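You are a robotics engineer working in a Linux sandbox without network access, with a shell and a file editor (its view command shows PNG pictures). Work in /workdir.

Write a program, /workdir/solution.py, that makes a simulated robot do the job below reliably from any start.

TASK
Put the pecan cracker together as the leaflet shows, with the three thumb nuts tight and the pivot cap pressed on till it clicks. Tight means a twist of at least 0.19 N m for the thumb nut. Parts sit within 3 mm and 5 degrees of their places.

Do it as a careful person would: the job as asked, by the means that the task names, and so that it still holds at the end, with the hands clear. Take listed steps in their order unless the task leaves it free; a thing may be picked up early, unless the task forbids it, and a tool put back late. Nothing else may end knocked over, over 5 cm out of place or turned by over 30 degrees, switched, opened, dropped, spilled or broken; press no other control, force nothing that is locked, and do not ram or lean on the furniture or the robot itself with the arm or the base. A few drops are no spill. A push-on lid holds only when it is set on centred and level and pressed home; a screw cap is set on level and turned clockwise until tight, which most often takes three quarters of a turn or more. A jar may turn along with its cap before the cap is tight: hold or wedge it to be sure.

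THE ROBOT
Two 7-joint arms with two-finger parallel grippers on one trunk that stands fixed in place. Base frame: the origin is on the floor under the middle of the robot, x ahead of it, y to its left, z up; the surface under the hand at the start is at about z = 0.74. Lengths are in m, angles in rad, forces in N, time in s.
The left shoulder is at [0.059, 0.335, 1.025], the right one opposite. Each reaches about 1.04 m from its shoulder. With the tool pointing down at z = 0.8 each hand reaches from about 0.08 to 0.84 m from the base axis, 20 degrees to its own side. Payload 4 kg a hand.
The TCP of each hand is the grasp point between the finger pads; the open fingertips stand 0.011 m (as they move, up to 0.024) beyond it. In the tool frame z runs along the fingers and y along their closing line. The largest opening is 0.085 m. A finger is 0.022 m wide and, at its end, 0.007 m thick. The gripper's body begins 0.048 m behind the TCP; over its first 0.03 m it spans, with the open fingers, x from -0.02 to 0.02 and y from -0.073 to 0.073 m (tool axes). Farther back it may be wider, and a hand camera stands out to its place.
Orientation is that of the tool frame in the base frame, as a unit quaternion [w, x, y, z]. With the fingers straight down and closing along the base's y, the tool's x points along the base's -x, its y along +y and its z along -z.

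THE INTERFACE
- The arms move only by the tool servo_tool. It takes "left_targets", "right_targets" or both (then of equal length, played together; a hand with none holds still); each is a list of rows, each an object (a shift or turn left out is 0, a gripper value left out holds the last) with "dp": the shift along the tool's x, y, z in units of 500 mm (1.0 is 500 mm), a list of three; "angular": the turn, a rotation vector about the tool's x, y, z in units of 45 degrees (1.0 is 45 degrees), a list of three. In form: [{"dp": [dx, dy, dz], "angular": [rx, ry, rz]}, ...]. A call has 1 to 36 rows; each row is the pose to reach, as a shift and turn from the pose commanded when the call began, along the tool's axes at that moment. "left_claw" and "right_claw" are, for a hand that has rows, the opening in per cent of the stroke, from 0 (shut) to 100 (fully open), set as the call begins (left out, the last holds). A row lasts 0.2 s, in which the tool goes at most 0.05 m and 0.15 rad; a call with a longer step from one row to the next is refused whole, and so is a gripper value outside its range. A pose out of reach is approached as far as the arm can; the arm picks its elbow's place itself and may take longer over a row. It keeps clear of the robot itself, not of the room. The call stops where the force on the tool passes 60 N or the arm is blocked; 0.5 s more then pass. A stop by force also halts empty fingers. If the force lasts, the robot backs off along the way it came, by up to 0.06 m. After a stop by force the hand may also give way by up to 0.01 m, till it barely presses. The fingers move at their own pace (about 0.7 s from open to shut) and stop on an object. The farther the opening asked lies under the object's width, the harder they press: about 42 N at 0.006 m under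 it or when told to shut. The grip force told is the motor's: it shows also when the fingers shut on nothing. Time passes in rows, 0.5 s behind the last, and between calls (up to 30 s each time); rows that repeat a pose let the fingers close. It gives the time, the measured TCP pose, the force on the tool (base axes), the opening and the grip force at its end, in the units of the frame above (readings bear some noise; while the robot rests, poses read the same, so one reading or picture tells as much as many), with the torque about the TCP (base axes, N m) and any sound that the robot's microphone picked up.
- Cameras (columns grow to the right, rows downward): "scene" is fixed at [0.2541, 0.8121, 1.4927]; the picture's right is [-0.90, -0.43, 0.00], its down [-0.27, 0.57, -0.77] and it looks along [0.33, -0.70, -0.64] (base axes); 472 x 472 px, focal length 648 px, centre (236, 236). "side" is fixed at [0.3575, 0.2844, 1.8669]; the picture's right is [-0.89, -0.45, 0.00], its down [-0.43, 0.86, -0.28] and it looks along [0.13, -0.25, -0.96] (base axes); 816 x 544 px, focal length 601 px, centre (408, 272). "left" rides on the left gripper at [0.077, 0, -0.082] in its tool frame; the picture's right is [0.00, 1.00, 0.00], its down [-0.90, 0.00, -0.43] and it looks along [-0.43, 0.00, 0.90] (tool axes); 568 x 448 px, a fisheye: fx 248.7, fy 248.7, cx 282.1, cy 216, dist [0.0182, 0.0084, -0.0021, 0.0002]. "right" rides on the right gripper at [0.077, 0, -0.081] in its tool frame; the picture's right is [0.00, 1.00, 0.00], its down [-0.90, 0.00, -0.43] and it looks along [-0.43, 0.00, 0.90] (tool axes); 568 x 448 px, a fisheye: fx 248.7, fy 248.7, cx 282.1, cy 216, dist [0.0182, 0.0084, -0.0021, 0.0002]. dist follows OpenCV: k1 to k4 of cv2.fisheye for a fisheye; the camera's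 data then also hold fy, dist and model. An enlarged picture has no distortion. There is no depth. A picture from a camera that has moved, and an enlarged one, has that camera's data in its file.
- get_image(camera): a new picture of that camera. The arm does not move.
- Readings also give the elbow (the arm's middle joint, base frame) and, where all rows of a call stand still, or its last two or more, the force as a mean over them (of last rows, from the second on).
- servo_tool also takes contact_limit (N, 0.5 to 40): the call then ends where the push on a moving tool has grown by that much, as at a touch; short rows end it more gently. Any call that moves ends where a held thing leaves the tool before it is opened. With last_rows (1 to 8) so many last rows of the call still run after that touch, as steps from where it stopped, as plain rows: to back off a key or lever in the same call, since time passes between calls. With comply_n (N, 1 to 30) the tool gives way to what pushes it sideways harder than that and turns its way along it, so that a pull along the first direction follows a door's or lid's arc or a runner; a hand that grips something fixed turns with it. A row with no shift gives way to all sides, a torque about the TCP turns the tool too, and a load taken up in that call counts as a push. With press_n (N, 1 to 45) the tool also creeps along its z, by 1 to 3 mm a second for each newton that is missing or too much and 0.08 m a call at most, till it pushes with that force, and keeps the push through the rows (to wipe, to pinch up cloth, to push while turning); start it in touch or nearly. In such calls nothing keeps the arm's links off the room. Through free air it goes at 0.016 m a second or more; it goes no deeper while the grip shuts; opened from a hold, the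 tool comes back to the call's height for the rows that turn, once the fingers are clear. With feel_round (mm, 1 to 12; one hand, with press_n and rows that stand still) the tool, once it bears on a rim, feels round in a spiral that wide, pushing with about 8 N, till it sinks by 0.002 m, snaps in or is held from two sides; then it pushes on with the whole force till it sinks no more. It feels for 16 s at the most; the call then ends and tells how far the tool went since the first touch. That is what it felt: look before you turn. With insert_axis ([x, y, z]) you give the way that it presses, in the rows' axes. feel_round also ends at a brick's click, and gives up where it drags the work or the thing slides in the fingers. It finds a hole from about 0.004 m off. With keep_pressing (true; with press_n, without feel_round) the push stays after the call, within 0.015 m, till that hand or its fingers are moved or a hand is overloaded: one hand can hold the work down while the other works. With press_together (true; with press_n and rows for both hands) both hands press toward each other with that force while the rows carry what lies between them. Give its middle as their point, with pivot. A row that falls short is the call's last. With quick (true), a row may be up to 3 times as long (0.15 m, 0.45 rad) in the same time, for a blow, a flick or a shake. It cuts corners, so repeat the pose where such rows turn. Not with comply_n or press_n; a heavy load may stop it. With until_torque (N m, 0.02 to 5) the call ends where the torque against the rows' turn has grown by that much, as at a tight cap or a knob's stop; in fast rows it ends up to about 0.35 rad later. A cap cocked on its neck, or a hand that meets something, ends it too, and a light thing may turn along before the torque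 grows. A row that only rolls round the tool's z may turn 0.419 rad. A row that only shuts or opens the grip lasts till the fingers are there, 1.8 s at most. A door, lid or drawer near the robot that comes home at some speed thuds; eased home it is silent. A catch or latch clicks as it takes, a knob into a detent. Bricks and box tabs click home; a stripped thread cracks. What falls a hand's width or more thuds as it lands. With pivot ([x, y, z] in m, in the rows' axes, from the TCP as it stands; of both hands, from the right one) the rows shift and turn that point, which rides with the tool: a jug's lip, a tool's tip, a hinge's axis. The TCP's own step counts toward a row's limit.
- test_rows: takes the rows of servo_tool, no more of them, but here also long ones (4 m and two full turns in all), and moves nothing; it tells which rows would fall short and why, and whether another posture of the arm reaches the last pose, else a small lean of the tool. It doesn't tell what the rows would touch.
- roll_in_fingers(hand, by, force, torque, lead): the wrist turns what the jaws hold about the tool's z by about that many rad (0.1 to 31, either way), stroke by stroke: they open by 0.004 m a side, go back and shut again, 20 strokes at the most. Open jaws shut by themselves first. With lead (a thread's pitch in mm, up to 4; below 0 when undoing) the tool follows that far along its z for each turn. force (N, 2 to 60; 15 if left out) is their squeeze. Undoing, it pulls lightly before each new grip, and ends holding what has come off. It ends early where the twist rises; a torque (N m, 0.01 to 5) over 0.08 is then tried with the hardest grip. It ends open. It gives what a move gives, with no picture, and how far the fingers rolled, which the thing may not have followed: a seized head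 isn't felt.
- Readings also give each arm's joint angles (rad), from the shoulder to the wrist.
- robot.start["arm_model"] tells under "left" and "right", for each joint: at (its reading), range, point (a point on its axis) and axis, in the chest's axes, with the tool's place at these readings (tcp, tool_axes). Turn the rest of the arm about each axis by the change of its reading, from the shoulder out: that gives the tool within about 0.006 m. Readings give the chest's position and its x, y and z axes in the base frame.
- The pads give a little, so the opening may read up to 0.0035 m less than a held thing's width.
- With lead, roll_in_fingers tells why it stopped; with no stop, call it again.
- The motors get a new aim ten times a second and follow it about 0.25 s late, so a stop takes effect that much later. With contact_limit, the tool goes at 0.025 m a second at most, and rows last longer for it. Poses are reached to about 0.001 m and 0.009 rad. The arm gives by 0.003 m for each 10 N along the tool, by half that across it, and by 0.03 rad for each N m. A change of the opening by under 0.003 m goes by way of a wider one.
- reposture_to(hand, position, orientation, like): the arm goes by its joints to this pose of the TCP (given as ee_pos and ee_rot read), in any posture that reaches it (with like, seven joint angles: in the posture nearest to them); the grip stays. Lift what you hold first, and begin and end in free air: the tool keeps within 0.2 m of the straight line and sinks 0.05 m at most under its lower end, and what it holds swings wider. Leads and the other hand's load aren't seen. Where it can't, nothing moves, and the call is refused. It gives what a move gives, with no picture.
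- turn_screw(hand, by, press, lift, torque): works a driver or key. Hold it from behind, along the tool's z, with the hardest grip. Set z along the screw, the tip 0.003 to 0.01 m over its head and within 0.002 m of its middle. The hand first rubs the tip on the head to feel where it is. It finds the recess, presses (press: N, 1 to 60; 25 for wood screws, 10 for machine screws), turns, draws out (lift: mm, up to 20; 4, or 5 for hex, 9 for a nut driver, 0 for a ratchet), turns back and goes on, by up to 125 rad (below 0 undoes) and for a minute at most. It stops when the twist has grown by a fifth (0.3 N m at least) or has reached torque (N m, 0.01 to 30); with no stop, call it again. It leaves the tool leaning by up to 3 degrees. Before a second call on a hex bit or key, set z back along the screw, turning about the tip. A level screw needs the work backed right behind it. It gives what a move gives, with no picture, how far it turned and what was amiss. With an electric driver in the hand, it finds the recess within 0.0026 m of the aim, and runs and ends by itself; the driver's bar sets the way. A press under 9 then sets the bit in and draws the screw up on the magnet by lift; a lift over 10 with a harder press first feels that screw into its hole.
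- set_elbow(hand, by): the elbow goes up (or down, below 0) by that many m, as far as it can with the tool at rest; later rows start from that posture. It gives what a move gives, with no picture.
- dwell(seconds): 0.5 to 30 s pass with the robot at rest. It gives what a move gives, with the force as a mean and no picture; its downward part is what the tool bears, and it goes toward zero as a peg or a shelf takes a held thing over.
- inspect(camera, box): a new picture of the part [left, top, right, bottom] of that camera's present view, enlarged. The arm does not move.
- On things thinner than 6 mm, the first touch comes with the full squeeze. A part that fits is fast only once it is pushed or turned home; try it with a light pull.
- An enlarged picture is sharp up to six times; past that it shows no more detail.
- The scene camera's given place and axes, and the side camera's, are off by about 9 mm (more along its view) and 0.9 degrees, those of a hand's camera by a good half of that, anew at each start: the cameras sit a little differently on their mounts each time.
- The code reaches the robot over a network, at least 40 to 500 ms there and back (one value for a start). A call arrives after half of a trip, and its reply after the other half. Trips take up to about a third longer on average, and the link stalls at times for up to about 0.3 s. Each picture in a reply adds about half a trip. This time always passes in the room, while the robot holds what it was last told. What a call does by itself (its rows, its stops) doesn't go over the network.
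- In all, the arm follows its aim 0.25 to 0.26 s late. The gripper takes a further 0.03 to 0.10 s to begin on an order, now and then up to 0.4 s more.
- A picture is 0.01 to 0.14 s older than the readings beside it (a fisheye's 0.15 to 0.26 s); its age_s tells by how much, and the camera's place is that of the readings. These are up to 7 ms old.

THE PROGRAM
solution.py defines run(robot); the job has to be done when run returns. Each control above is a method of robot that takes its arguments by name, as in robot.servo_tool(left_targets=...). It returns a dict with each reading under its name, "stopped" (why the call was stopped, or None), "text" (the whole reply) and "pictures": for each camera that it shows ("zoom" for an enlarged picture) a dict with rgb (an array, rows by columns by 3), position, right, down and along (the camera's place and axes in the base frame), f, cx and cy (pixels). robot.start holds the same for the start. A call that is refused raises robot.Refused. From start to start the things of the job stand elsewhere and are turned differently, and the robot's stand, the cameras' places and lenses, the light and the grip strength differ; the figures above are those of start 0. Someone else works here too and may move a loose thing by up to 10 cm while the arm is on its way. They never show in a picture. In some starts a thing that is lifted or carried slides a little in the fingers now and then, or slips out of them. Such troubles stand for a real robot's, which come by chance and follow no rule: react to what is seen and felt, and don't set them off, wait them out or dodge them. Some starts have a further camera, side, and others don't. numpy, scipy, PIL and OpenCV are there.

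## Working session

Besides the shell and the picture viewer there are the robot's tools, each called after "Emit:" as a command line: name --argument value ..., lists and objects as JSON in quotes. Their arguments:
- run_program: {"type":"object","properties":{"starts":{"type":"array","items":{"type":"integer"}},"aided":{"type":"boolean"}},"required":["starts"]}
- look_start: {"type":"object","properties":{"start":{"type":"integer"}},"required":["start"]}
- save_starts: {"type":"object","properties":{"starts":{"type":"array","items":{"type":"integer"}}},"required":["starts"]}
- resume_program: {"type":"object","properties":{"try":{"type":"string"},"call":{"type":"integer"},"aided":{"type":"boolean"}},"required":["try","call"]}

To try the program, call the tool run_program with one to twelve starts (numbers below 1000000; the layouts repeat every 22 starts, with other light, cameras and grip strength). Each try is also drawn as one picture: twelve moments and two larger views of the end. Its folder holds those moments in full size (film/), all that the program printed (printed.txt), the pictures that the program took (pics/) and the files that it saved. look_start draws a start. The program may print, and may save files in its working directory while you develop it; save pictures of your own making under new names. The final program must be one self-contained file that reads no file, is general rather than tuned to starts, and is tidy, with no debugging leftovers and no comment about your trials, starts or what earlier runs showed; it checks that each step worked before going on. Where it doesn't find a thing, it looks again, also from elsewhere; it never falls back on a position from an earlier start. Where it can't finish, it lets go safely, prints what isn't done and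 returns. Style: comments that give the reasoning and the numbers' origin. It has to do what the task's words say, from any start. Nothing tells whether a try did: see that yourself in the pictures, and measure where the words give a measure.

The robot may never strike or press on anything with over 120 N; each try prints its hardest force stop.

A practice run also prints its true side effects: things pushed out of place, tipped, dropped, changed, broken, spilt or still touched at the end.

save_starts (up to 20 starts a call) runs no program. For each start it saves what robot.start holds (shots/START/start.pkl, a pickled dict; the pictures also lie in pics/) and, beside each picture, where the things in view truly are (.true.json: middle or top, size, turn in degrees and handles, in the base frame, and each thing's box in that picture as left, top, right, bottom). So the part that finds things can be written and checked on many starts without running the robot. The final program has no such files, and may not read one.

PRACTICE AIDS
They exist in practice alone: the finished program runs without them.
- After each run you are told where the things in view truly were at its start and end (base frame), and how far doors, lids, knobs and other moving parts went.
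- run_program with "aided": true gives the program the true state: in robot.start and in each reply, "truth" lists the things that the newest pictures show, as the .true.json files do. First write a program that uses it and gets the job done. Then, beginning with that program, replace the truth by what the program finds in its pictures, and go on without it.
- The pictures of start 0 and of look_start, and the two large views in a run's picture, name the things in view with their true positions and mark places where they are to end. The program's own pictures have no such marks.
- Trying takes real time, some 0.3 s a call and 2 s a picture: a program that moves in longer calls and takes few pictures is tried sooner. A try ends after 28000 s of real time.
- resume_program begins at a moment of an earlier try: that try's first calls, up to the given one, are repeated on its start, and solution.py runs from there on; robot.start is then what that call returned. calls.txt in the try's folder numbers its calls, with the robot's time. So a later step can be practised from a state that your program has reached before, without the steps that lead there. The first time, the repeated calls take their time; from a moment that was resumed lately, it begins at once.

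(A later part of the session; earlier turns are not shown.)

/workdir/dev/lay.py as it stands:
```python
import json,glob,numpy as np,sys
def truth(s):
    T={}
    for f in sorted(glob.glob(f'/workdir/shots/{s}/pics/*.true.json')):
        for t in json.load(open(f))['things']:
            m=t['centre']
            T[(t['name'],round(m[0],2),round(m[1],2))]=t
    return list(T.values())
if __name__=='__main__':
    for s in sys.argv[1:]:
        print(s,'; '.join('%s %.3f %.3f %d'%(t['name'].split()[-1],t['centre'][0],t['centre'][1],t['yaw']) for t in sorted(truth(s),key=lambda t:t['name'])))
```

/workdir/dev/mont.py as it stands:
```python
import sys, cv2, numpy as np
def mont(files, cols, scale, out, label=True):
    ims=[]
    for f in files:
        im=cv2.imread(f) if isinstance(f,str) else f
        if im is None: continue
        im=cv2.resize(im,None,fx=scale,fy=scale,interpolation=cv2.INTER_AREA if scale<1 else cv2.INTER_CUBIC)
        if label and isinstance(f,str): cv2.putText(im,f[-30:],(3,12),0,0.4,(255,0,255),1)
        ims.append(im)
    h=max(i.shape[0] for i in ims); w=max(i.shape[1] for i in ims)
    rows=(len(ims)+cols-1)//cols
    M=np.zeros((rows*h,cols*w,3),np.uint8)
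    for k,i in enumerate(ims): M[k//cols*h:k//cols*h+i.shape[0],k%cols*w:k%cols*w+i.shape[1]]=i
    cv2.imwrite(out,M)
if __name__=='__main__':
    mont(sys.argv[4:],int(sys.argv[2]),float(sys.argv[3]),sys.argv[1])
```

```bash
cd /workdir && cat src/p5.py
```

```text
# ---------------------------------------------------------------- the job

# The leaflet's steps: the part, its place on the bed (x, y, z in mm, yaw in degrees), and the height at which
# its underside first comes down to what it must fit over or between.
Step = collections.namedtuple("Step", "number name place entry")
STEPS = [Step(k, name, flat(x * MM, y * MM, z * MM, yaw * DEG), entry * MM) for k, (name, x, y, z, yaw, entry) in enumerate((
    ("anvil", -113, 12, 14, 0, 53), ("nut", -113, 12, 40, 0, 53), ("ram", 24, 12, 14, 0, 34),
    ("keeper", -10, 12, 34, 90, 57.7), ("nut", -10, 40, 44, 0, 57.7), ("nut", -10, -16, 44, 0, 57.7),
    ("lever", 84, -18, 14, 0, 43.3), ("cap", 84, -18, 34, 0, 43.3), ("bar", 54, 12, 34, 0, 54),
    ("guard", -60, 12, 14, 0, 21)))]
RAM_STEP, LEVER_STEP = STEPS[2], STEPS[6]
LOOSE_FIT = {"nut": 6.5 * MM, "cap": 1.5 * MM}      # how far over its seat a part stops sliding: at the thread, the catch
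PITCH = 1 * MM
TIGHT = 0.19            # N m, as asked
JITTER = 0.02           # N m: the noise of a torque reading
Held = collections.namedtuple("Held", "part hold width up")     # its pose in the tool frame; its axis that was up


class Job:
    def __init__(self, robot):
        self.arms = [Arm(robot, "left"), Arm(robot, "right")]
        self.things, self.bed = [], None
        self.busy = None        # the arm that is out over the table
        self.held = None        # what that hand holds
        self.last_seen = {}     # by name: where to begin looking for a thing that's missing
        self.dropped = set()    # the names of parts that have fallen, and so may lie any way up

    def others(self, *but):
        return [thing for thing in self.things if thing not in but]

    def fitted(self, step):
        return next((thing for thing in self.things if thing.step is step), None)

    # ------------------------------------------------------------ moving about

    def move(self, *goals, **options):
        arm = self.busy
        stopped = arm.move(*goals, **options)
        if self.held:
            part = self.held.part
            part.pose = arm.pose @ self.held.hold
            if arm.opening < self.held.width - 4 * MM:
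                self.held = None
                self.dropped.add(part.name)
                raise Trouble(f"the {part.name} slipped out of the fingers")
        return stopped

    def travel(self, arm, goal, opening=None):
        if goal is not arm.home:
            self.park(other for other in self.arms if other is not arm)
        self.busy = arm
        if arm.stuck or arm.twisted and not self.held:
            # The joints' way is known only to 0.2 m, so it begins high up and back from the leaflet.
            high = arm.drawn_in(raised(arm.aim, max(0, 0.95 - arm.aim[2, 3])))
            self.move(high, shifted(high, (min(0, 0.55 - high[0, 3]), 0, 0)), step=0.03)
            arm.straighten()
        part = self.held and self.held.part
        way = route(arm, goal, self.others(part), part and (part.shape, self.held.hold))
        stopped = self.move(*way, opening=opening, step=0.03 if part else 0.04)
        if stopped:
            arm.shunned.append(goal)
            raise Trouble(f"the {arm.name} arm was stopped on its way: {stopped}")

    def park(self, arms):
        for arm in arms:
            if norm(arm.pose[:3, 3] - arm.home[:3, 3]) > 0.01:
                self.travel(arm, arm.home)
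                self.busy = None

    def look_down(self, point, radius, winding=0.6):
        """A picture of the surroundings of a point from 0.2 m above; for a far point the hand leans."""
        arm = min(self.arms, key=lambda arm: norm(point - arm.shoulder) - 0.08 * (arm is self.busy))
        bearing = arm.bearing(point)
        for lean in np.arange(0, 41, 5) * DEG:
            T = (flat(*point[:2], TABLE, bearing) @ frame(turn=(0, -lean, 0))
                 @ flat(0, 0, 0.2, arm.side * winding) @ DOWN)
            if arm.stretch(T) < REACH and room(fingers(STROKE), T, self.things) > 0.02:
                break
        self.travel(arm, arm.drawn_in(T), STROKE)
        return arm.look(point, radius)

    # ------------------------------------------------------------ looking

    def overviews(self, aside):
        """Two rows of three pictures that take in the whole worktop."""
        views = []
        for y, order in (-0.33, -1), (0.02, 1), (0.33, -1):
            arm = self.arms[y < 0]
            for x, pitch, middle, radius in ((0.52, -14, 0.47, 0.24), (0.69 - 0.03 * (y == 0.02), 12, 0.77, 0.29))[::order]:
                self.travel(arm, arm.drawn_in(frame((x, y + aside, 1.08), (0, -pitch * DEG, 0)) @ DOWN), STROKE)
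                views.append(arm.look((middle, y + aside, TABLE), radius))
        return views

    def calibrate(self, arm):
        """Find how the camera really sits on the hand, from three views of the bed that must agree.

        The hand turns by a third of a circle between them and steps aside, or the camera's roll wouldn't show.
        """
        middle, views = self.bed.middle, []
        bearing = arm.bearing(middle)
        for winding, aside in (60, 0.07), (180, 0), (300, -0.07):
            T = flat(*middle[:2], 0.90, bearing) @ flat(0, -arm.side * aside, 0, arm.side * winding * DEG) @ DOWN
            self.travel(arm, arm.drawn_in(T), STROKE)
            views.append(arm.look(middle, 0.15))
        doubt = 10, 10, 0.05, 0.1, 0.1, 3
        for depth in 0, -0.01, 0.01:        # the bare slab first: its outline can't be mistaken for another edge
            arm.fix = frame((0, 0, depth))
            T = fit(SLAB, on_table(self.bed.pose), views, doubt, (20, 20, 14, 10, 7, 5), calibrate=True)[0]
            T, quality, _ = fit(BED, T, views, doubt, (4, 3, 2, 1, 1, 0.6), calibrate=True)
            if quality > 0.72:
                self.bed.pose, arm.calibrated = T, True
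                return
        arm.fix = np.eye(4)
        raise Trouble("the views of the bed don't agree")

    def survey(self, step, aside):
        """Find the bed and all that isn't on it yet; large things first, as they hide and mimic small ones."""
        views = self.overviews(aside)
        if not (all(arm.calibrated for arm in self.arms) and self.see_bed(views, (6, 4, 2, 1), least=0.65)):
            found = max(filter(None, (find(KINDS["bed"], [view], []) for view in views)), key=first, default=None)
            if not found:
                raise Trouble("the cracker's bed is nowhere to be seen")
            if not self.bed:
                self.bed = Thing(KINDS["bed"], found[1])
            self.move_bed(found[1])
        self.last_seen.update({thing.name: thing.middle for thing in self.things if not thing.step})
        self.things = [self.bed] + [thing for thing in self.things if thing.step or thing.name == "leaflet"]
        for arm in self.arms:
            if not arm.calibrated:
                self.calibrate(arm)
        if not self.fitted(step):
            self.see_fallen_in(step)
        wanted = ["leaflet", "tray"] + [step.name for step in STEPS]
        for thing in self.others(self.bed):
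            wanted.remove(thing.name)
        for name in sorted(wanted, key=list(KINDS).index):
            found = find(KINDS[name], views, self.things, name in self.dropped)
            if found:
                self.things.append(Thing(KINDS[name], found[1]))

    def see_fallen_in(self, step):
        """A part that slipped out over its place may have dropped into it, where a search of the table can't find it."""
        if step.name in self.dropped:
            kind, place = KINDS[step.name], raised(self.place_of(step), LOOSE_FIT.get(step.name, 0))
            view = self.look_down(apply(place, kind.shape.middle), kind.shape.radius + 0.04)
            score, T = kind.settle(place, [view], cover_of(self.things), (4, 2, 1, 0.6))
            if score > 0.7:
                self.things.append(Thing(kind, T))

    def seek(self, kind):
        """Look for a missing part from close by and from two sides: where it was, round the bed, then all over."""
        points = [*apply(self.bed.pose, [(-0.08, 0, 0), (0.08, 0, 0)])]
        points += [np.array([x, y, TABLE]) for y in (-0.45, -0.22, 0, 0.22, 0.45) for x in (0.38, 0.58, 0.76)]
        if kind.name in self.last_seen:
            points.insert(0, self.last_seen[kind.name])
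        for point in points:
            found = find(kind, [self.look_down(point, 0.16, winding) for winding in (0.6, 2.6)], self.things, True)
            if found:
                self.things.append(Thing(kind, found[1]))
                self.dropped.add(kind.name)
                return self.things[-1]
        raise Trouble(f"no {kind.name} is to be seen")

    def move_bed(self, T):
        change = T @ inv(self.bed.pose)
        for thing in [self.bed] + [thing for thing in self.things if thing.step]:
            thing.pose = change @ thing.pose

    def see_bed(self, views, reaches, least=0.45):
        """Bring the bed's pose up to date; it rests on the table, whatever earlier pictures said."""
        T, quality, seen = fit(BED, on_table(self.bed.pose), views, (3, 3, 0.5, 0.1, 0.1, 1), reaches,
                               cover_of(self.others(self.bed)))
        if quality < least or seen < 0.05:
            return False
        self.move_bed(T)
        return True

    def see_loose(self, part, view):
        """Measure where a part lies, and which way up if it may have fallen."""
        kind, others = part.kind, self.others(part)
        score, pose = kind.settle(part.pose, [view], cover_of(others), (6, 4, 2, 1, 0.6))
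        rival = part.name in self.dropped and find(kind, [view], others, fallen=True)
        if rival and rival[0] > score + 0.03:
            score, pose = rival
        if score < 0.45:
            raise Trouble(f"the {part.name} isn't where it was")
        if not kind.period and pose[:3, 2] @ part.pose[:3, 2] > np.cos(DEG):        # a round part has no heading
            pose[:3, :3] = part.pose[:3, :3]
        part.pose = levelled(pose)

    def see_held(self, view):
        """Measure how the part lies in the fingers. It can slide and tip between the pads, not across them.

        Depth shows poorly in one picture, so the last hold is trusted while it fits, and slid ones are tried only then.
        """
        part, hold, width, _ = self.held
        pads = frame((0, 0, fingertip(width) - 6 * MM))

        def tried(T):
            T, quality, _ = fit(part.shape, T, [view], (2, 0.7, 0.7, 0.7, 3, 0.7), (2.5, 1.5, 1, 0.6, 0.4), axes=view.tool[:3, :3])
            return quality, T

        quality, T = tried(view.tool @ hold)
        if quality < 0.8:
            slides = itertools.product((0, -4, 4), (0, 3, 6), (0, -7, 7, -15, 15))
            slid = max((tried(view.tool @ pads @ frame((x * MM, 0, z * MM), (0, tip * DEG, 0)) @ inv(pads) @ hold)
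                        for x, z, tip in slides), key=first)
            if slid[0] > quality + 0.1:
                quality, T = tried(slid[1])
        if quality > 0.5:
            part.pose, self.held = T, self.held._replace(hold=inv(view.tool) @ T)
        return quality > 0.5

    # ------------------------------------------------------------ taking and putting

    def plan(self, part, place):
        """How to bring a part to its place, or else to a free spot from which that is easier; and which it is.

        Without a place, any free spot will do. A fallen part always goes to a free spot, turned on the way.
        """
        things, direct = self.others(part), Plan()
        if place is not None and part.side_up[2] == 1:
            direct = best_plan(self.arms, part, things, place)
        if direct.cost > 5.5:       # about what it's worth to set a part down and take it anew
            pick, spots = best_plan(self.arms, part, things), []
            if pick.arm is None:
                raise Trouble(f"neither hand can get at the {part.name}")
            for spot in free_spots(part, pick.up, things + [self.lever_room()], pick.arm, pick.tool):
                then = best_plan(self.arms, Thing(part.kind, spot), things, place if pick.up[2] == 1 else None).cost
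                spots.append((then, spot))
                if then < 3 or len(spots) >= (7 if min(spots, key=first)[0] < 8 else 40):
                    break
            then, spot = min(spots, key=first, default=(np.inf, None))
            if then + 2.5 < direct.cost:
                return pick._replace(put=spot), False
        if direct.arm is None:
            raise Trouble(f"no grip will bring the {part.name} to its place")
        return direct, True

    def lever_room(self):
        """The lever's handle will reach out over the table: this stands for it there."""
        return Thing(KINDS["lever"], raised(self.bed.pose @ LEVER_STEP.place, -14 * MM))

    def take(self, part, place):
        """Grip the part, after a look from close above. Returns the pose it is to get, and whether that's the place."""
        for _ in range(4):
            plan, direct = self.plan(part, place)
            part.pose = plan.take
            self.travel(plan.arm, raised(plan.take @ plan.tool, HOVER), STROKE)
            self.see_loose(part, plan.arm.look(part.middle, part.shape.radius + 0.02))
            change = difference(part.pose, plan.take)
            if norm(change[:3]) < 8 * MM and norm(change[3:]) < 8 * DEG:
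                self.grasp(part, part.pose @ plan.tool, plan.grip.width)
                return plan.put, direct
        raise Trouble(f"the {part.name} won't hold still")

    def grasp(self, part, take, width):
        """Come down from above, as wide open as there is room for, and close the fingers."""
        arm, things = self.busy, self.others(part)
        more = next((more for more in (18, 14) if room(fingers(width + more * MM), take, things) > 3 * MM), 10)
        self.move(raised(take, HOVER), raised(take, 0.04), opening=width + more * MM, rest=0)
        if self.move(take, step=4 * MM, contact_limit=8):
            arm.shunned.append(take)
            raise Trouble(f"the fingers were stopped on the way to the {part.name}")
        arm.grip(0)
        if abs(arm.opening - width) > 3.5 * MM:
            raise Trouble(f"the fingers didn't close on the {part.name}")
        missed = apply(inv(take), arm.pose[:3, 3]) * (1, 0, 1)        # along y the closing fingers centre the part
        self.held = Held(part, frame(-missed) @ inv(take) @ part.pose, arm.opening, part.side_up)

    def let_go(self):
        arm, self.held = self.busy, None
        arm.grip(arm.opening + SLACK + MM)
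        arm.move(arm.drawn_in(raised(arm.aim, HOVER)))

    def look_at_held(self):
        part = self.held.part
        middle = (part.pose[:3, 3] + self.busy.pose[:3, 3]) / 2
        return self.busy.look(middle, min(part.shape.radius, 0.05) + 0.03)

    def set_down(self, spot):
        part = self.held.part
        self.travel(self.busy, raised(spot, 0.04) @ inv(self.held.hold))
        self.see_held(self.look_at_held())
        goal = spot @ inv(self.held.hold)
        self.move(raised(goal, 15 * MM), rest=0)
        self.move(raised(goal, -MM), step=1.5 * MM, contact_limit=5)
        self.let_go()
        part.pose = spot

    # ------------------------------------------------------------ fitting

    def place_of(self, step):
        """Where a part belongs; the bar follows the two pins as they stand."""
        if step.name != "bar":
            return self.bed.pose @ step.place
        a, b = self.fitted(RAM_STEP).pose[:3, 3], apply(self.fitted(LEVER_STEP).pose, (0, 30 * MM, 0))
        return flat(*(a + b)[:2] / 2, self.bed.pose[2, 3] + step.place[2, 3], np.arctan2(*(b - a)[1::-1]))

    def insert(self, step, put):
        """Hold the part over its place, line it up by what one picture shows of both, and lower it by feel."""
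        arm, part = self.busy, self.held.part
        turn = flat(0, 0, 0, lean_and_yaw(inv(self.place_of(step)) @ put)[1])      # which of its like poses
        turn = min(part.kind.alike(np.eye(4)), key=lambda T: norm(T - turn)) if part.kind.period else turn
        entry, end = step.entry - step.place[2, 3], LOOSE_FIT.get(step.name, 0)

        def tool(height):
            return raised(self.place_of(step) @ turn, height) @ inv(self.held.hold)

        def look(view, reaches):
            if not self.see_held(view):
                raise Trouble(f"the {part.name} can't be made out in the fingers")
            if not self.see_bed([view], reaches):
                raise Trouble("the bed isn't where it was")
            if room(fingers(arm.opening), tool(end), self.others(part)) < 0 or arm.stretch(tool(entry)) > REACH + 8 * MM:
                raise Trouble(f"the {part.name} has slid too far in the fingers")

        self.travel(arm, tool(0.072 - step.place[2, 3]))        # 14 mm over the highest stud
        look(arm.look((part.middle + self.place_of(step)[:3, 3]) / 2, 0.09), (5, 3, 2, 1))
        # An error of depth shows as one along the tool's x, so further tries go that way first.
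        for aside in (0, 0), (0, 0), (1.2, 0), (-1.2, 0), (0, 1), (0, -1), (2.4, 0), (-2.4, 0):
            self.move(tool(entry + 5 * MM), step=0.015)
            look(self.look_at_held(), (2, 1, 0.6, 0.4))
            offset = arm.pose[:3, :3] @ np.r_[aside, 0] * MM
            self.move(*(shifted(tool(h), offset) for h in (entry + 3 * MM, end - 1.5 * MM)), step=1.5 * MM, contact_limit=10)
            height = part.pose[2, 3] - self.place_of(step)[2, 3]
            if height < end + 2.8 * MM:         # whatever it can catch on lies 5 mm or more higher
                return
            self.move(raised(arm.aim, max(0, entry - height) + 4 * MM), step=4 * MM, rest=0)
        raise Trouble(f"the {part.name} won't go onto its place")

    def press_cap(self):
        """Push the cap home, and try it with a light pull.

        The arm yields some 0.8 mm a newton, so the push aims deep enough that the force is what ends it.
        """
        arm = self.busy
        for force in 18, 26, 34:
            self.move(raised(arm.aim, -0.025 - force * MM), step=1.5 * MM, contact_limit=force)
            if self.move(raised(arm.aim, 8 * MM), step=0.5 * MM, contact_limit=3):
                return
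        raise Trouble("the cap doesn't click on")

    def strokes(self, nut, seat):
        """The arm that has most room to turn this nut, and its poses over one stroke, clockwise."""
        things, grip, options = self.others(nut), GRIPS["nut"][0], []
        for arm, tilt in itertools.product(sorted(self.arms, key=lambda arm: arm is not self.busy), TILTS[:9]):
            yaws = arm.bearing(seat) + arm.side * np.arange(22.5, 340, 15)[::-arm.side] * DEG
            poses = [flat(*seat, yaw) @ grip.tool(0, tilt) for yaw in yaws]
            free = [awkwardness(arm, T, grip.width + SLACK, things) < np.inf for T in poses]
            for count in range(13, 3, -1):          # half a turn if it can be, an eighth at least
                starts = [k for k in range(len(free)) if sum(free[k:k + count]) == count]
                if starts:
                    k = min(starts, key=lambda k: abs(k + count / 2 - len(free) / 2))
                    options.append((count - abs(tilt) / (4 * DEG) + 2 * (arm is self.busy), arm, poses[k:k + count]))
                    break
            if options and options[-1][0] == 15:
                break
        if not options:
            raise Trouble("neither hand has room to turn the nut")
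        return max(options, key=first)[1:]

    def tighten(self, nut):
        """Run the nut down in quick strokes; from its seat on, turn it in small steps and read the twist at each.

        The fingers slip round a nut that is tight, so even the hardest grip doesn't strip the thread.
        """
        seat, width = self.place_of(nut.step)[:3, 3], GRIPS["nut"][0].width
        arm, stroke = self.strokes(nut, seat)
        self.travel(arm, raised(stroke[0], HOVER), width + SLACK + MM)
        if not self.see_bed([arm.look(seat, 0.06)], (4, 2, 1, 0.6)):
            raise Trouble("the bed isn't where it was")
        stroke = [shifted(T, self.place_of(nut.step)[:3, 3] - seat) for T in stroke]
        seat = self.place_of(nut.step)[:3, 3]
        if self.move(stroke[0], step=4 * MM, contact_limit=8):
            raise Trouble("the fingers met something on the way to the nut")
        down = [raised(T, -PITCH * k / 24) for k, T in enumerate(stroke)]        # the hand follows the thread
        turns, seated, twists = 0, False, []
        while turns < 11:           # the thread has six and a half
            arm.grip(0)
            if abs(arm.opening - width) > 3 * MM:
                break
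            if seated:      # two of the nut's twelve flats: as each passes the pads, the twist rises to a peak
                twists.append(self.wring(arm.path(down[:5], 0.01, 7.6 * DEG), seat))
                seated = twists[-1] > TIGHT - 2.5 * JITTER
                if twists[-1] > TIGHT + 4.5 * JITTER or sum(twist > TIGHT + JITTER for twist in twists[-5:]) >= 3:
                    return self.let_go()
            else:
                seated = arm.play(arm.path(down, 0.01), until_torque=TIGHT - 2 * JITTER) or turns > 7
            if arm.stuck:
                raise Trouble("the arm can't follow the nut round")
            done = int(np.argmin([norm(difference(T, arm.aim)[3:]) for T in stroke]))
            turns += max(done, 2) / 24
            arm.play([arm.aim] * 2 + arm.path(stroke[done::-1], 0.01), width + SLACK + MM)
        else:
            arm.grip(0)     # a nut that hasn't caught its thread comes off with a light pull, to be set on anew
            if arm.move(raised(arm.aim, 0.02), step=MM, contact_limit=3):
                raise Trouble("the nut doesn't get tight")
            self.held = Held(nut, inv(stroke[0]) @ raised(self.place_of(nut.step), LOOSE_FIT["nut"]), arm.opening, UP)
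        nut.step = None
        self.dropped.add("nut")
        raise Trouble("the nut isn't on its thread")

    def wring(self, poses, axis):
        """Turn through the poses, one to a call, since a twist soon relaxes. Returns the highest twist about the axis."""
        arm, highest = self.busy, 0
        for T in poses:
            arm.play([T])
            highest = max(highest, arm.torque[2] + np.cross(arm.pose[:3, 3] - axis, arm.force)[2])
            if highest > TIGHT + 4.5 * JITTER:
                break
        return highest

    def see_fitted(self, part, view):
        """Measure a part that should lie on its seat. Returns how far its middle is from its place; infinite if unseen."""
        self.see_bed([view], (3, 2, 1, 0.6))
        place = min(part.kind.alike(self.place_of(part.step)), key=lambda T: norm(difference(T, part.pose)[3:]))
        start = flat(*part.pose[:2, 3], place[2, 3], lean_and_yaw(part.pose)[1])
        T, quality, _ = fit(part.shape, start, [view], (2, 2, 0.3, 0.5, 0.5, 3), (6, 4, 2, 1, 0.6),
                            cover_of(self.others(part)))
        if quality < 0.6 or part.kind.apart(T, place)[1] > (15 if part.name == "lever" else 4.5) * DEG:
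            return np.inf
        part.pose = levelled(T)
        return norm(part.middle - apply(place, part.shape.middle))

    def check(self, part, there=False):
        """See that a part sits at its place, from where the hand is if it's there, else or if need be from elsewhere.

        The ram slides and the lever swings: half the error allowed is reason enough to set them right.
        """
        middle, radius = apply(self.place_of(part.step), part.shape.middle), part.shape.radius + 0.03
        if there:
            self.busy.grip(STROKE)
        for winding in [None] * there + [0.6, 2.6, 4.2]:
            off = self.see_fitted(part, self.look_down(middle, radius, winding) if winding else self.busy.look(middle, radius))
            if part.name in ("ram", "lever") and 1.5 * MM < off < np.inf and winding != 4.2:
                self.shove(part)
            elif off < 2.7 * MM:
                return
        if off == np.inf and not any(self.fitted(step) for step in STEPS[part.step.number + 1:]):
            part.step = None
            self.dropped.add(part.name)
        raise Trouble(f"the {part.name} doesn't sit at its place")

    def shove(self, part):
        plan = best_plan(self.arms, part, self.others(part), self.place_of(part.step))
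        if plan.arm:
            self.travel(plan.arm, raised(plan.take @ plan.tool, HOVER), STROKE)
            self.grasp(part, plan.take @ plan.tool, plan.grip.width)
            self.move(plan.put @ plan.tool, step=MM, contact_limit=10)
            self.let_go()

    def fetch(self, step):
        """Get the step's part into a hand that can bring it to its place. Returns the pose it is to get there."""
        kind, place = KINDS[step.name], self.place_of(step)
        loose = [thing for thing in self.things if thing.kind is kind and not thing.step]
        part = min(loose, key=lambda thing: norm(thing.middle - place[:3, 3])) if loose else self.seek(kind)
        if step.name == "lever":
            for thing in self.others(part):
                if thing.name in GRIPS and not thing.step and thing.gap(LEVER, self.lever_room().pose) < 0.02:
                    self.set_down(self.take(thing, None)[0])
        for _ in range(6):          # at worst it's drawn near, turned twice and taken anew
            put, direct = self.take(part, place)
            if direct:
                return put
            self.set_down(put)
        raise Trouble(f"no grip will bring the {part.name} to its place")

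    def mount(self, step):
        """Do one step of the leaflet. Nut and cap are tried by feel, the other parts by eye."""
        part, fresh = self.fitted(step), not self.fitted(step)
        if fresh:
            if step.name == "bar":      # its pins may have moved while the cap went on
                self.check(self.fitted(LEVER_STEP))
                self.check(self.fitted(RAM_STEP))
            self.insert(step, self.fetch(step))
            part = self.held.part
            if step.name == "cap":
                self.press_cap()
            self.let_go()
            part.step = step
        if step.name in ("nut", "cap"):
            part.pose = self.place_of(step)
            if step.name == "nut":
                self.tighten(part)
        else:
            self.check(part, there=fresh)
        if step.name == "bar":          # through it, the lever now sets the ram
            self.check(self.fitted(LEVER_STEP))

    def clear_hand(self):
        """Lay down what the hand holds, and bring it up."""
        if self.held:
            part, hold, _, up = self.held
            things = self.others(part) + [self.lever_room()]
            spot = next(free_spots(part, up, things, self.busy, inv(hold)), None)
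            if spot is None:
                raise Trouble(f"there is no room to lay the {part.name} down")
            self.set_down(spot)
        elif self.busy:
            self.let_go()


def run(robot):
    """After any trouble the hand is cleared and the table looked over anew; a step gets eight tries."""
    job, steps, failures = Job(robot), list(STEPS), 0
    while failures < 11:            # the last three only serve to get the hands clear
        try:
            job.clear_hand()
            if steps and failures < 8:
                job.survey(steps[0], aside=(0, 0.04, -0.04)[failures % 3])
                while steps:
                    job.mount(steps[0])
                    steps, failures = steps[1:], 0
            job.park(job.arms)
            break
        except (Trouble, robot.Refused) as trouble:
            print(f"Trouble: {trouble}.")
            failures += 1
    print("Not done: " + ", ".join(step.name for step in steps) + "." if steps else "The cracker is assembled.")
```

```bash
cd /workdir && cat dev/log.py dev/lg.sh dev/sum.py dev/slide.py; ls runs runs/025* | head -80
```

```text
# ================= development wrapper (not part of the final program)
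import pickle as _pk, time as _time, traceback as _tb, sys as _sys
_L=open('log.txt','w',buffering=1); _R={'views':[],'fits':[]}; _t0=_time.time(); _S={'truth':[]}
np.set_printoptions(precision=2,suppress=True,linewidth=250)
def _log(*a): print('%4.0f'%(_time.time()-_t0),*a,file=_L)
_KN={'bed':('bed',(0,0),0),'block':('anvil',(-6,0),0),'ram':('ram',(32,0),0),'plate':('keeper',(0,0),90),'lever':('lever',(-71.5,-13),0),'bar':('bar',(0,0),0),'guard':('guard',(0,0),0),'nut':('nut',(0,0),0),'cap':('cap',(0,0),0),'tray':('tray',(0,0),0)}
def _name(shape): return next((k.name for k in KINDS.values() if k.shape is shape),'?')
def _truth(name,T,tr):
    c=[]
    for t in tr or []:
        k=t['name'].split()[-1]
        if k in _KN and _KN[k][0]==name:
            _,o,y=_KN[k]; c.append((flat(*t['centre'][:2],t['foot_top_z'][0],t['yaw']*DEG)@flat(o[0]*MM,o[1]*MM,0,y*DEG),t.get('tilt')))
    if not c: return ''
    X,tilt=min(c,key=lambda c:norm(c[0][:3,3]-T[:3,3])); d=difference(levelled(T),X); p=KINDS[name].period
    return 'err %s yaw %.0f truetilt %s'%(d[:3]*1e3,wrap(d[5]*2*np.pi/p)*p/2/np.pi/DEG if p else 0,tilt)
_read=Arm.read
def _r(s,reply):
    _read(s,reply)
    if 'truth' in reply: _S['truth']=reply['truth']
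Arm.read=_r
_play=Arm.play
def _p(s,poses,opening=None,**o):
    goal=poses[-1]; r=_play(s,poses,opening,**o); d=difference(s.pose,goal); x=s.reply
    if 'quiet' in _S and not r and not x.get('heard'): _S['quiet'].append(round(s.torque[2]*100)); return r
    _log('  play',s.name[0],len(poses),'t=%.0f'%x['t'],'goal',np.round(goal[:3,3]*1e3,1),'off',d[:3]*1e3,'%.1f'%(norm(d[3:])/DEG),'open %.1f G%.0f'%(s.opening*1e3,x[s.name+'_grip_force']),'F',s.force,'M',np.array(x[s.name+'_ft_torque']),'q567 %.1f %.1f %.1f'%tuple(s.joints[4:]),' '.join('%s=%s'%(k[:5],v) for k,v in o.items()),'STOP '+r.replace('stopped in ','').replace('the ','')[:60] if r else '',{k:v for k,v in x.items() if 'sound' in k or 'heard' in k} or '')
    if r and not('torque grew' in r or 'changed by as much' in r) or 'sound' in x['text']: _log('     TEXT',' | '.join(l for l in x['text'].split('\n') if not l.startswith(('left_','right_','chest','t:','truth')))[:500])
    return r
Arm.play=_p
_vi=View.__init__
def _v(s,picture,arm):
    _vi(s,picture,arm); s.n=len(_R['views'])
    _R['views'].append(dict({k:v for k,v in picture.items() if k!='rgb'},png=cv2.imencode('.png',picture['rgb'])[1].tobytes() if _KEEP else None,arm=arm.name,tool=arm.pose,mount=arm.mount,fix=arm.fix,opening=arm.opening))
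    _log('  view',s.n,arm.name[0],'f %.0f'%s.f)
View.__init__=_v
_look=Arm.look
class _Spy:
    def __init__(s,r): s.r=r
    def __getattr__(s,k):
        v=getattr(s.r,k)
        if k not in('inspect','servo_tool'): return v
        def f(**a):
            _S['calls']=_S.get('calls',0)+1; x=v(**a)
            if k=='inspect': _S['truth']=x.get('truth')
            return x
        return f
_fit=fit
def fit(shape,T,views,doubt,reaches,things=(),axes=np.eye(3),calibrate=False):
    r=_fit(shape,T,views,doubt,reaches,things,axes,calibrate); f=_sys._getframe(1); who=[]
    while f: who.append(f.f_code.co_name); f=f.f_back
    if 'find' not in who:
        n=_name(shape); d=difference(r[0],T); tag=next(w for w in who if w not in('rate','settle','<genexpr>','tried'))
        _R['fits'].append(dict(tag=tag,name=n,T0=T,T=r[0],q=r[1],seen=r[2],views=[v.n for v in views],fix=views[0].arm.fix,things=[(_name(s),X) for s,X in things],truth=_S['truth'],doubt=doubt,reaches=reaches,axes=axes))
        if not(tag=='see_held' and who[1]=='<genexpr>'): _log('  fit#%d'%(len(_R['fits'])-1),tag,n,'v',[v.n for v in views],'q %.2f seen %.2f'%r[1:],'moved',d[:3]*1e3,d[3:]/DEG,'lean %.1f'%(norm(lean_and_yaw(r[0])[0])/DEG),_truth(n,r[0],_S['truth']))
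    return r
_find=find
def find(kind,views,*a,**k):
    r=_find(kind,views,*a,**k); _log(' find',kind.name,r and ('%.2f'%r[0],apply(r[1],kind.shape.middle)*1e3,'%.0f'%(lean_and_yaw(r[1])[1]/DEG)),r and _truth(kind.name,r[1],_S.get('start')) or ''); return r
_plan=Job.plan
def _pl(s,part,place):
    p,d=_plan(s,part,place); _log('PLAN',part.name,p.arm.name,'grip',(GRIPS[part.name]+PINCHES.get(part.name,[])).index(p.grip),'tilt %.0f cost %.1f'%(np.arccos(min(1,-(p.take@p.tool)[2,2]))/DEG,p.cost),'direct' if d else 'staged'); return p,d
Job.plan=_pl
def _wrap(n):
    f=getattr(Job,n)
    def g(s,*a,**k):
        _log(n.upper(),*[getattr(x,'name','') for x in a],'call',_S.get('calls'))
        _R.setdefault('states',{})[_S.get('calls')]=dict(things=[(t.name,t.pose.tolist(),t.step and [x is t.step for x in STEPS].index(True)) for t in s.things],arms=[(r.fix.tolist(),r.mount.tolist(),r.aim.tolist(),r.doubt.tolist(),r.calibrated) for r in s.arms],busy=s.busy and s.busy.name,held=s.held and (s.things.index(s.held.part),s.held.hold.tolist(),s.held.width))
        try: return f(s,*a,**k)
        except Trouble as e:
            if not getattr(e,'told',0): _log('TROUBLE',e); e.told=1
            raise
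    setattr(Job,n,g)
for _n in ('mount','insert','tighten','check','set_down','seek','calibrate','survey','clear_hand','press_cap','shove','see_fallen_in'):
    if hasattr(Job,_n): _wrap(_n)
_wr=Job.wring
def _w(s,poses,axis):
    _S['quiet']=[]; r=_wr(s,poses,axis); _log('WRING %.2f'%r,_S.pop('quiet')); return r
Job.wring=_w
_st=Arm.straighten
def _s(s):
    q=np.array(s.joints); p=s.pose[:3,3]; _st(s); _log('STRAIGHTEN',s.name,q,p,np.array(s.joints),s.reply['stopped'])
Arm.straighten=_s
_KEEP=True
_run=run
def run(robot):
    _S['start']=robot.start.get('truth')
    try: _run(_Spy(robot)); _log('END')
    except Exception: _log(_tb.format_exc()); print(_tb.format_exc()[-400:])
    finally: _pk.dump(_R,open('rec.pkl','wb')); _L.close()
#!/bin/sh
# condensed log
sed -e 's/np.float64//g' -e 's/array//g' -e 's/  */ /g' -e 's/\[ /[/g' -e 's/ \]/]/g' -e 's/ truetilt 0//' $1/log.txt | grep -v ' view '
# one short summary per run: python dev/sum.py 019
import sys,glob,re
for d in sorted(glob.glob('/workdir/runs/%s*'%sys.argv[1]),key=lambda d:int(d.split('start')[1])):
    try: L=open(d+'/log.txt').read().split('\n')
    except Exception: print(d,'no log'); continue
    n=int(d.split('start')[1]); o='%d(L%d)'%(n,n%22); G=set()
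    for l in L:
        w=l.split()
        if len(w)<2: continue
        if w[1]=='MOUNT': o+=' |'+w[2][:3]
        elif w[1]=='PLAN': o+=' %s%s/%s%s'%(w[3][0],w[5],w[7],'>' if 'staged' in l else '')
        elif w[1]=='TROUBLE': o+=' !!%s[%s]'%(w[0],' '.join(w[2:]).replace('the ','').replace('was stopped on its way','')[:60])
        elif w[1]=='SURVEY' and len(o)>12: o+=' S'
        elif w[1] in('SEEK','SHOVE','END'): o+=' '+w[1]+(w[0] if w[1]=='END' else '')
        elif w[1]=='STRAIGHTEN': o+=' ^'
        elif w[1]=='WRING': o+=' w'+w[2][2:]
        elif w[1]=='find' and 'None' in l and 'bed' not in l: o+=' no-'+w[2]
        elif w[1]=='play':
            if 'conta=10' in l: o+=' i'
            m=re.search(r"'heard': '([^']*)'",l)
            if m: o+=' <%s>'%m.group(1)
            m=re.search(r' G(\d+)',l)
            if m: G.add(int(m.group(1)))
        elif 'Error' in l: o+=' ERR '+l[:150]
    print(o,'G%d'%max(G,default=0))
# true in-hand offset (tool frame) from the assumed hold at first look, and error left after the fit
from off import *
rows=[]
for pat in sys.argv[1:]:
  for d in sorted(glob.glob('/workdir/runs/%s*/rec.pkl'%pat)):
    R=pickle.load(open(d,'rb')); F=R['fits']; last=None
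    for k,f in enumerate(F):
        if f['tag'] in('take','see_loose'): last=1
        if f['tag']=='see_held' and last:
            last=None; g=[x for x in F[k:k+40] if x['views']==f['views'] and x['tag']=='see_held']; g=g[-1] if len(g)>28 else f
            c=[t for t in f['truth'] or [] if KN.get(t['name'].split()[-1],[0])[0]==f['name']]
            sh=SH(f['name']); m=apply(f['T0'],sh.middle)
            t=min(c,key=lambda t:norm(np.array(t['centre'])-m),default=None)
            if t is None or f['T0'][2,2]<.9 or f['name']=='lever': continue
            A=R['views'][f['views'][0]]['tool'][:3,:3]
            rows.append((d.split('/')[-2],f['name'],(np.array(t['centre'])-m)@A*1e3,(np.array(t['centre'])-apply(g['T'],sh.middle))@A*1e3,t['tilt'],f['q'],g['q']))
small=[r for r in rows if norm(r[2])<2.2 and r[4]<4]
print(len(rows),len(small))
for n in sorted({r[1] for r in small}):
    a=np.array([r[2] for r in small if r[1]==n]); b=np.array([r[3] for r in small if r[1]==n]); print(n,len(a),'before',a.mean(0),a.std(0),'after',b.mean(0),b.std(0))
for r in rows:
    if not(norm(r[2])<2.2 and r[4]<4): print(r[0][:3],r[0][9:],r[1],r[2].round(1),'->',r[3].round(1),'t%d q%.2f %.2f'%r[4:])
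runs:
003_start0
004_start0
005_start0
006_start21
007_start21
008_start21
009_start21
010_start21
011_start21
012_start21
014_start16
014_start5
015_start110
015_start111
015_start112
015_start113
015_start114
015_start115
015_start116
015_start117
015_start118
015_start119
015_start120
016_start121
016_start122
016_start123
016_start124
016_start125
016_start126
016_start127
016_start128
016_start129
016_start130
016_start131
017_start21
018_start17
018_start21
018_start5
019_start220
019_start222
019_start225
019_start228
019_start236
019_start237
019_start238
019_start241
020_start222
021_start220
021_start222
021_start228
021_start236
022_start220
022_start222
022_start228
022_start237
023_start220
023_start222
023_start225
023_start228
023_start236
023_start237
023_start238
023_start241
024_start220
025_start220
025_start225
025_start228
025_start236
025_start237
025_start241

runs/025_start220:
calls.txt
film
film.png
log.txt
pics
printed.txt
rec.pkl
```

```bash
cd /workdir && python dev/sum.py 025 | cut -c1-900; cat dev/off.py; dev/lg.sh runs/025_start241 | grep -n "INSERT\|conta=10" | cut -c1-200 | head -60
```

```text
220(L0) |anv l0/0> !!298[tumbled] S ^ |anv r2/65> r0/0 ^ i |nut r0/0> ^ !!813[nut isn't where it was] S |nut l2/0> r2/65> l0/0 ^ i w26 w31 |ram l2/4> !!1562[tumbled] S ^ |ram r3/65> l0/0 ^ i |kee l1/0 i |nut ^ !!1999[tumbled] S ^ |nut l0/0 l2/65> r2/65> ^ l0/0 ^ i w28 w30 |nut r0/0 i w28 w30 |lev r1/8> l0/8 i |cap r0/0> !!3393[tumbled] S ^ |cap r2/65> r0/4 ^ i <snap> |bar l0/0 i SHOVE i |gua l0/0> !!3773[tumbled] S ^ |gua l0/17 no-guard !!3849[guard isn't where it was] S |gua !!3921[neither hand can get at guard] S |gua l0/17 no-guard !!4024[guard isn't where it was] S |gua r2/65> no-guard l0/0 ^ i END4199 G33
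225(L5) |anv !!251[tumbled] S ^ |anv l3/65> l0/0 ^ i |nut !!649[tumbled] S ^ |nut l2/65> l0/0 ^ i w37 |ram !!1220[tumbled] S ^ |ram r3/65> l0/0 ^ i |kee l1/0 i |nut r0/0> !!1616[tumbled] S ^ |nut l2/65> l0/0 ^ i w32 |nut r0/0 i w30 |lev r0/0 i |cap !!2622[fingers didn't close on cap] S |cap r0/0 i <snap> |bar r0/0 i SHOVE i |gua l1/22> ^ !!2994[tumbled] S ^ |gua r3/65> l0/0 ^ i END3187 G39
228(L8) |anv l0/0> !!293[tumbled] S ^ |anv l2/0> r2/65> r0/0 ^ i |nut r0/0> !!730[fingers didn't close on nut] S |nut r0/0 i w34 |ram l0/0> !!1267[tumbled] S ^ |ram !!1378[neither hand can get at ram] S |ram l3/65> r0/0 ^ i |kee l0/4> r1/0 i |nut r1/4> ^ !!1847[tumbled] S ^ |nut l2/65> r0/0 ^ i w41 |nut r0/0 i w29 |lev l0/17> r0/22> ^ l0/0 i |cap !!2973[tumbled] S ^ |cap l2/65> r2/65> ^ r0/0 ^ i <snap> |bar r0/0 i |gua ^ !!3427[tumbled] S ^ |gua r2/65> l2/65> ^ no-guard r0/0 ^ i END3652 G44
236(L16) |anv l0/0> !!264[tumbled] S ^ |anv l3/65> l3/65> ^ r0/22 ^ i |nut r0/0> ^ !!814[tumbled] S ^ |nut r0/12 i w32 |ram l0/0> !!1536[tumbled] S ^ |ram l3/65> r0/0 ^ i |kee l0/40> r1/4 i |nut r0/8> !!1975[tumbled] S ^ |nut l2/65> r0/8 ^ i w05 w34 |nut l2/65> r2/65> ^ r2/65> ^ r0/0 ^ i w32 |lev r0/0 i |cap r0/0> ^ !!3347[tumbled] S ^ |cap l2/65> r2/65> ^ r0/0 ^ i <snap> |bar r0/0 i |gua l0/0> ^ !!3749[tumbled] S ^ |gua r2/65> l2/65> ^ r0/12 ^ i ^ END3962 G36
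237(L17) |anv r0/0> !!267[tumbled] S ^ |anv r3/65> l0/0 ^ i |nut ^ !!691[tumbled] S ^ |nut l2/0> no-nut !!801[nut isn't where it was] S |nut l2/65> r2/65> ^ l0/0 ^ i w32 |ram r0/0> !!1474[tumbled] S ^ |ram r3/65> l0/0 ^ i |kee l1/0 i |nut !!1814[tumbled] S ^ |nut l2/0> !!1923[nut isn't where it was] S |nut l2/0> no-nut !!2032[nut isn't where it was] S |nut r2/65> l0/0 ^ i w37 |nut r0/0 i w32 |lev r2/0> l0/0 i |cap r0/0> ^ !!3176[cap isn't where it was] S |cap l2/65> r2/65> ^ l0/0 ^ i <snap> |bar r0/0 !!3469[bar slipped out of fingers] S |bar SHOVE i r0/0 i SHOVE i |gua l0/0> !!3710[tumbled] S ^ |gua l3/65> l0/0 ^ i END3869 G30
241(L21) |anv l0/0> !!279[tumbled] S ^ |anv l2/0> r2/65> r0/0 ^ i |nut ^ !!745[nut isn't where it was] S |nut r2/65> r0/0 ^ i w42 |ram l0/0> !!1324[tumbled] S |ram l0/0 i |kee l1/4 i |nut r0/0> !!1644[nut slipped out of fingers] S ^ |nut r0/0 !!1767[nut slipped out of fingers] S |nut r2/0> l2/65> l0/0 ^ !!1976[nut slipped out of fingers] S |nut l0/0 i i i i i i i w30 |nut r0/0 i w35 |lev r1/0 i |cap r0/0> ^ !!3059[tumbled] S ^ |cap r2/65> l2/65> ^ l0/0 ^ i <snap> |bar l0/0 i |gua l0/0> !!3407[tumbled] S |gua l0/0 i END3523 G44
# offline helpers
import sys,pickle,glob,time
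sys.path.insert(0,'/workdir/dev')
from lay import truth
from mont import mont
import glob as _g
for _f in sorted(_g.glob('/workdir/src/p[1-5].py')): exec(compile(open(_f).read(),_f,'exec'))
np.set_printoptions(precision=2,suppress=True,linewidth=200)
class FakeArm(Arm):
    def __init__(s,name): s.name=name; s.fix=np.eye(4); s.mounts=[]; s.calibrated=True; s.side=1 if name=='left' else -1; s.shoulder=np.array([0.06,0.33*s.side,1.025])
def load_views(pics):
    arms={n:FakeArm(n) for n in('left','right')}
    for p in pics: arms[p['arm']].mounts.append(inv(p['tool'])@camera_pose(p))
    V=[]
    for p in pics:
        a=arms[p['arm']]; a.opening=p['opening']; v=View(p,a); v.rgb=p['rgb']; V.append(v)
    return arms,V
def survey(n): return load_views(pickle.load(open(glob.glob(f'/workdir/runs/*_start{n}/survey.pkl')[0],'rb')))
KN={'bed':('bed',(0,0),0),'block':('anvil',(-6,0),0),'ram':('ram',(32,0),0),'plate':('keeper',(0,0),90),'lever':('lever',(-71.5,-13),0),'bar':('bar',(0,0),0),'guard':('guard',(0,0),0),'nut':('nut',(0,0),0),'cap':('cap',(0,0),0),'tray':('tray',(0,0),0)}
def tposes(n):
    out=[]
    for t in truth(n%22):
        k=t['name'].split()[-1]
        if k not in KN: continue
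        name,o,y=KN[k]
        out.append((name,flat(*t['centre'][:2],t['foot_top_z'][0],t['yaw']*DEG)@flat(o[0]*MM,o[1]*MM,0,y*DEG)))
    return out
def draw(view,shape,T,im=None,s=1,col=(255,0,255),things=(),mask=True):
    if im is None: im=cv2.resize(view.rgb[:,:,::-1],None,fx=s,fy=s,interpolation=cv2.INTER_CUBIC)
    eye=apply(inv(T),view.pose[:3,3]); f=shape.facing(eye)
    i=np.flatnonzero((f==1)|(f==2)&shape.sharp); i=i[~shape.hides(eye,shape.points[i])]
    P=apply(T,shape.points[i])
    if mask: P=P[view.sees(P,things)]
    for u in view.project(P):
        if abs(u).max()<5000: cv2.circle(im,tuple(np.round(((u+.5)*s-.5)*16).astype(int)),10,col,-1,cv2.LINE_AA,4)
    return im
def csurvey(n):
    arms,V=survey(n); C=pickle.load(open('/workdir/out/cal.pkl','rb'))[n]
    for k,a in arms.items(): a.fix,a.bed=C[k]
    return arms,V

class RecArm:
    calibrated=True
def rec(path):
    R=pickle.load(open(glob.glob(f'/workdir/runs/{path}*/rec.pkl')[0],'rb')); R['V']={}; R['path']=path
    return R
def rview(R,n,fix=None):
    p=R['views'][n]; a=RecArm(); a.mount=p['mount']; a.fix=p['fix'] if fix is None else fix; a.opening=p['opening']; a.name=p['arm']
    rgb=cv2.imdecode(np.frombuffer(p['png'],np.uint8),1); v=View(dict(p,rgb=rgb),a); v.rgb=rgb; v.n=n
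    return v
def SH(n): return KINDS[n].shape
def zoomed(v,shape,T,size=450,things=(),margin=1.12,plain=False):
    px=v.project(apply(T,shape.points)); lo,hi=px.min(0),px.max(0); c=(lo+hi)/2; h=(hi-lo).max()/2*margin; s=size/2/h
    M=np.array([[s,0,size/2-s*c[0]],[0,s,size/2-s*c[1]]])
    im=cv2.warpAffine(np.ascontiguousarray(v.rgb[:,:,::-1]),M,(size,size),flags=cv2.INTER_CUBIC)
    g=np.percentile(im,97); im=(255*np.clip(im/max(g,60),0,1)**0.7).astype(np.uint8)
    if plain: return im
    eye=apply(inv(T),v.pose[:3,3]); f=shape.facing(eye)
    i=np.flatnonzero((f==1)|(f==2)&shape.sharp); i=i[~shape.hides(eye,shape.points[i])]
    P=apply(T,shape.points[i]); P=P[v.sees(P,things)]
    for u in v.project(P)@M[:,:2].T+M[:,2]: cv2.circle(im,tuple(np.round(u*16).astype(int)),16,(255,0,255),-1,cv2.LINE_AA,4)
    return im
def show(items,cols=4,size=450,out='/workdir/out/m1.png',plain=False):
    ims=[]
    for R,k in items:
        f=R['fits'][k]; v=rview(R,f['views'][0],f['fix']); im=zoomed(v,SH(f['name']),f['T'],size,[(SH(n),X) for n,X in f['things']],plain=plain)
        cv2.putText(im,'%s #%d %s q%.2f'%(R['path'],k,f['tag'],f['q']),(3,14),0,.45,(255,0,0)); ims.append(im)
    mont(ims,cols,1,out)
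def fits(R,name,tags=None): return [(R,k) for k,f in enumerate(R['fits']) if f['name']==name and (tags is None or f['tag'] in tags)]
149: 663 INSERT anvil call 89
156: 681 play r 33 t=343 goal [416.4 -71.3 786.9] off [-0. 0.3 2.48] 0.2 open 30.2 G42 F [-0.9 -0.6 4.5] M [-0.11 0. -0.03] q567 -0.6 0.7 -1.9 conta=10 
234: 968 INSERT nut call 151
241: 990 play r 13 t=533 goal [416.7 -70.6 813.3] off [0.68 0.27 1.2] 0.4 open 25.1 G43 F [2.8 1.5 -0.7] M [0.03 -0.01 -0.01] q567 0.1 0.7 -0.4 conta=10 STOP row 11 (right hand): force on tool changed
346:1481 INSERT ram call 242
353:1501 play l 21 t=851 goal [442.4 59.2 778.3] off [-0.64 -0.02 3.46] 0.5 open 20.1 G43 F [-1.4 0.2 -2.3] M [0.02 0.05 -0.02] q567 0.1 0.7 1.0 conta=10 STOP row 21 (left hand): force on tool changed
367:1523 INSERT keeper call 256
374:1551 play l 23 t=880 goal [437. 32.3 790.1] off [-1.24 -0.42 1.87] 0.1 open 75.7 G43 F [-1.7 -0.8 3.2] M [-0.05 0.08 -0.05] q567 -0.5 0.8 -1.6 conta=10 
443:1764 INSERT nut call 310
509:1972 INSERT nut call 359
544:2108 INSERT nut call 383
551:2127 play l 11 t=1292 goal [410.4 39.1 818.6] off [1.31 -0.99 12.09] 0.4 open 24.9 G43 F [-0.2 -0.6 1.2] M [0.02 -0.02 0.01] q567 0.3 0.8 0.8 conta=10 STOP row 5 (left hand): force on tool changed
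556:2138 play l 12 t=1297 goal [410.2 38.8 818.7] off [0.85 0.14 12.04] 0.4 open 24.9 G43 F [-0.4 0.3 1.2] M [-0.02 -0.02 -0.02] q567 0.3 0.8 0.8 conta=10 STOP row 7 (left hand): force on tool changed
561:2151 play l 12 t=1303 goal [409.9 37.5 818.9] off [-1.39 -0.66 4.51] 0.4 open 24.9 G42 F [-1.7 -1.5 8.7] M [-0.09 0.07 0.05] q567 0.3 0.8 0.7 conta=10 
566:2163 play l 12 t=1308 goal [410.1 39. 819.3] off [-1.41 0.31 11.41] 0.1 open 24.9 G42 F [0.4 -0.2 0.2] M [-0.01 -0.01 0.02] q567 0.4 0.8 0.7 conta=10 STOP row 7 (left hand): force on tool changed 
571:2174 play l 12 t=1313 goal [409. 37.9 819.5] off [0.47 0.14 11.38] 0.3 open 24.9 G43 F [-0.3 0.2 -0.1] M [0. 0.01 0.02] q567 0.4 0.9 0.7 conta=10 STOP row 7 (left hand): force on tool changed by a
576:2186 play l 12 t=1319 goal [410.8 37.3 819.3] off [-1.19 -0.66 10.34] 0.4 open 24.9 G43 F [-2. -1. -0.3] M [-0.01 0.05 -0.02] q567 0.4 0.8 0.7 conta=10 STOP row 8 (left hand): force on tool change
581:2197 play l 12 t=1325 goal [409.4 35.5 819.6] off [-1. 0.41 3.94] 0.5 open 24.9 G43 F [-1.7 1.1 5.9] M [0.03 0.11 0.02] q567 0.4 0.8 0.7 conta=10 
640:2541 INSERT nut call 471
647:2568 play r 12 t=1559 goal [463.7 24.4 815.2] off [-0.09 0.55 1.6] 0.3 open 25.5 G42 F [-3. 1.7 5.3] M [0.1 0.07 0.04] q567 0.6 1.0 -0.1 conta=10 
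704:2887 INSERT lever call 531
711:2912 play r 27 t=1776 goal [495.3 178. 778.5] off [0.06 0.14 0.87] 0.2 open 12.1 G42 F [-0.4 -0.6 -1.6] M [-0.06 -0.04 0.03] q567 0.1 1.2 -2.7 conta=10 
828:3282 INSERT cap call 627
835:3303 play l 13 t=2063 goal [484.8 116.2 802.4] off [-0.36 -0.28 1.13] 0.2 open 19.1 G43 F [-2.5 -0.7 4.3] M [-0.03 0.06 -0.04] q567 0.2 0.8 0.4 conta=10 
857:3343 INSERT bar call 645
864:3366 play l 21 t=2106 goal [449.4 92.5 796.6] off [-0.63 -0.49 2.29] 0.6 open 18.7 G43 F [-3.7 0.7 6.6] M [-0.26 0.19 -0.06] q567 0.4 0.7 0.8 conta=10 
918:3492 INSERT guard call 690
925:3512 play l 12 t=2216 goal [427.3 -17.8 787.6] off [0.08 0.12 2.36] 0.2 open 46.1 G43 F [-2.5 1.6 6.] M [0.17 0. -0.04] q567 0.5 0.8 0.6 conta=10 
```

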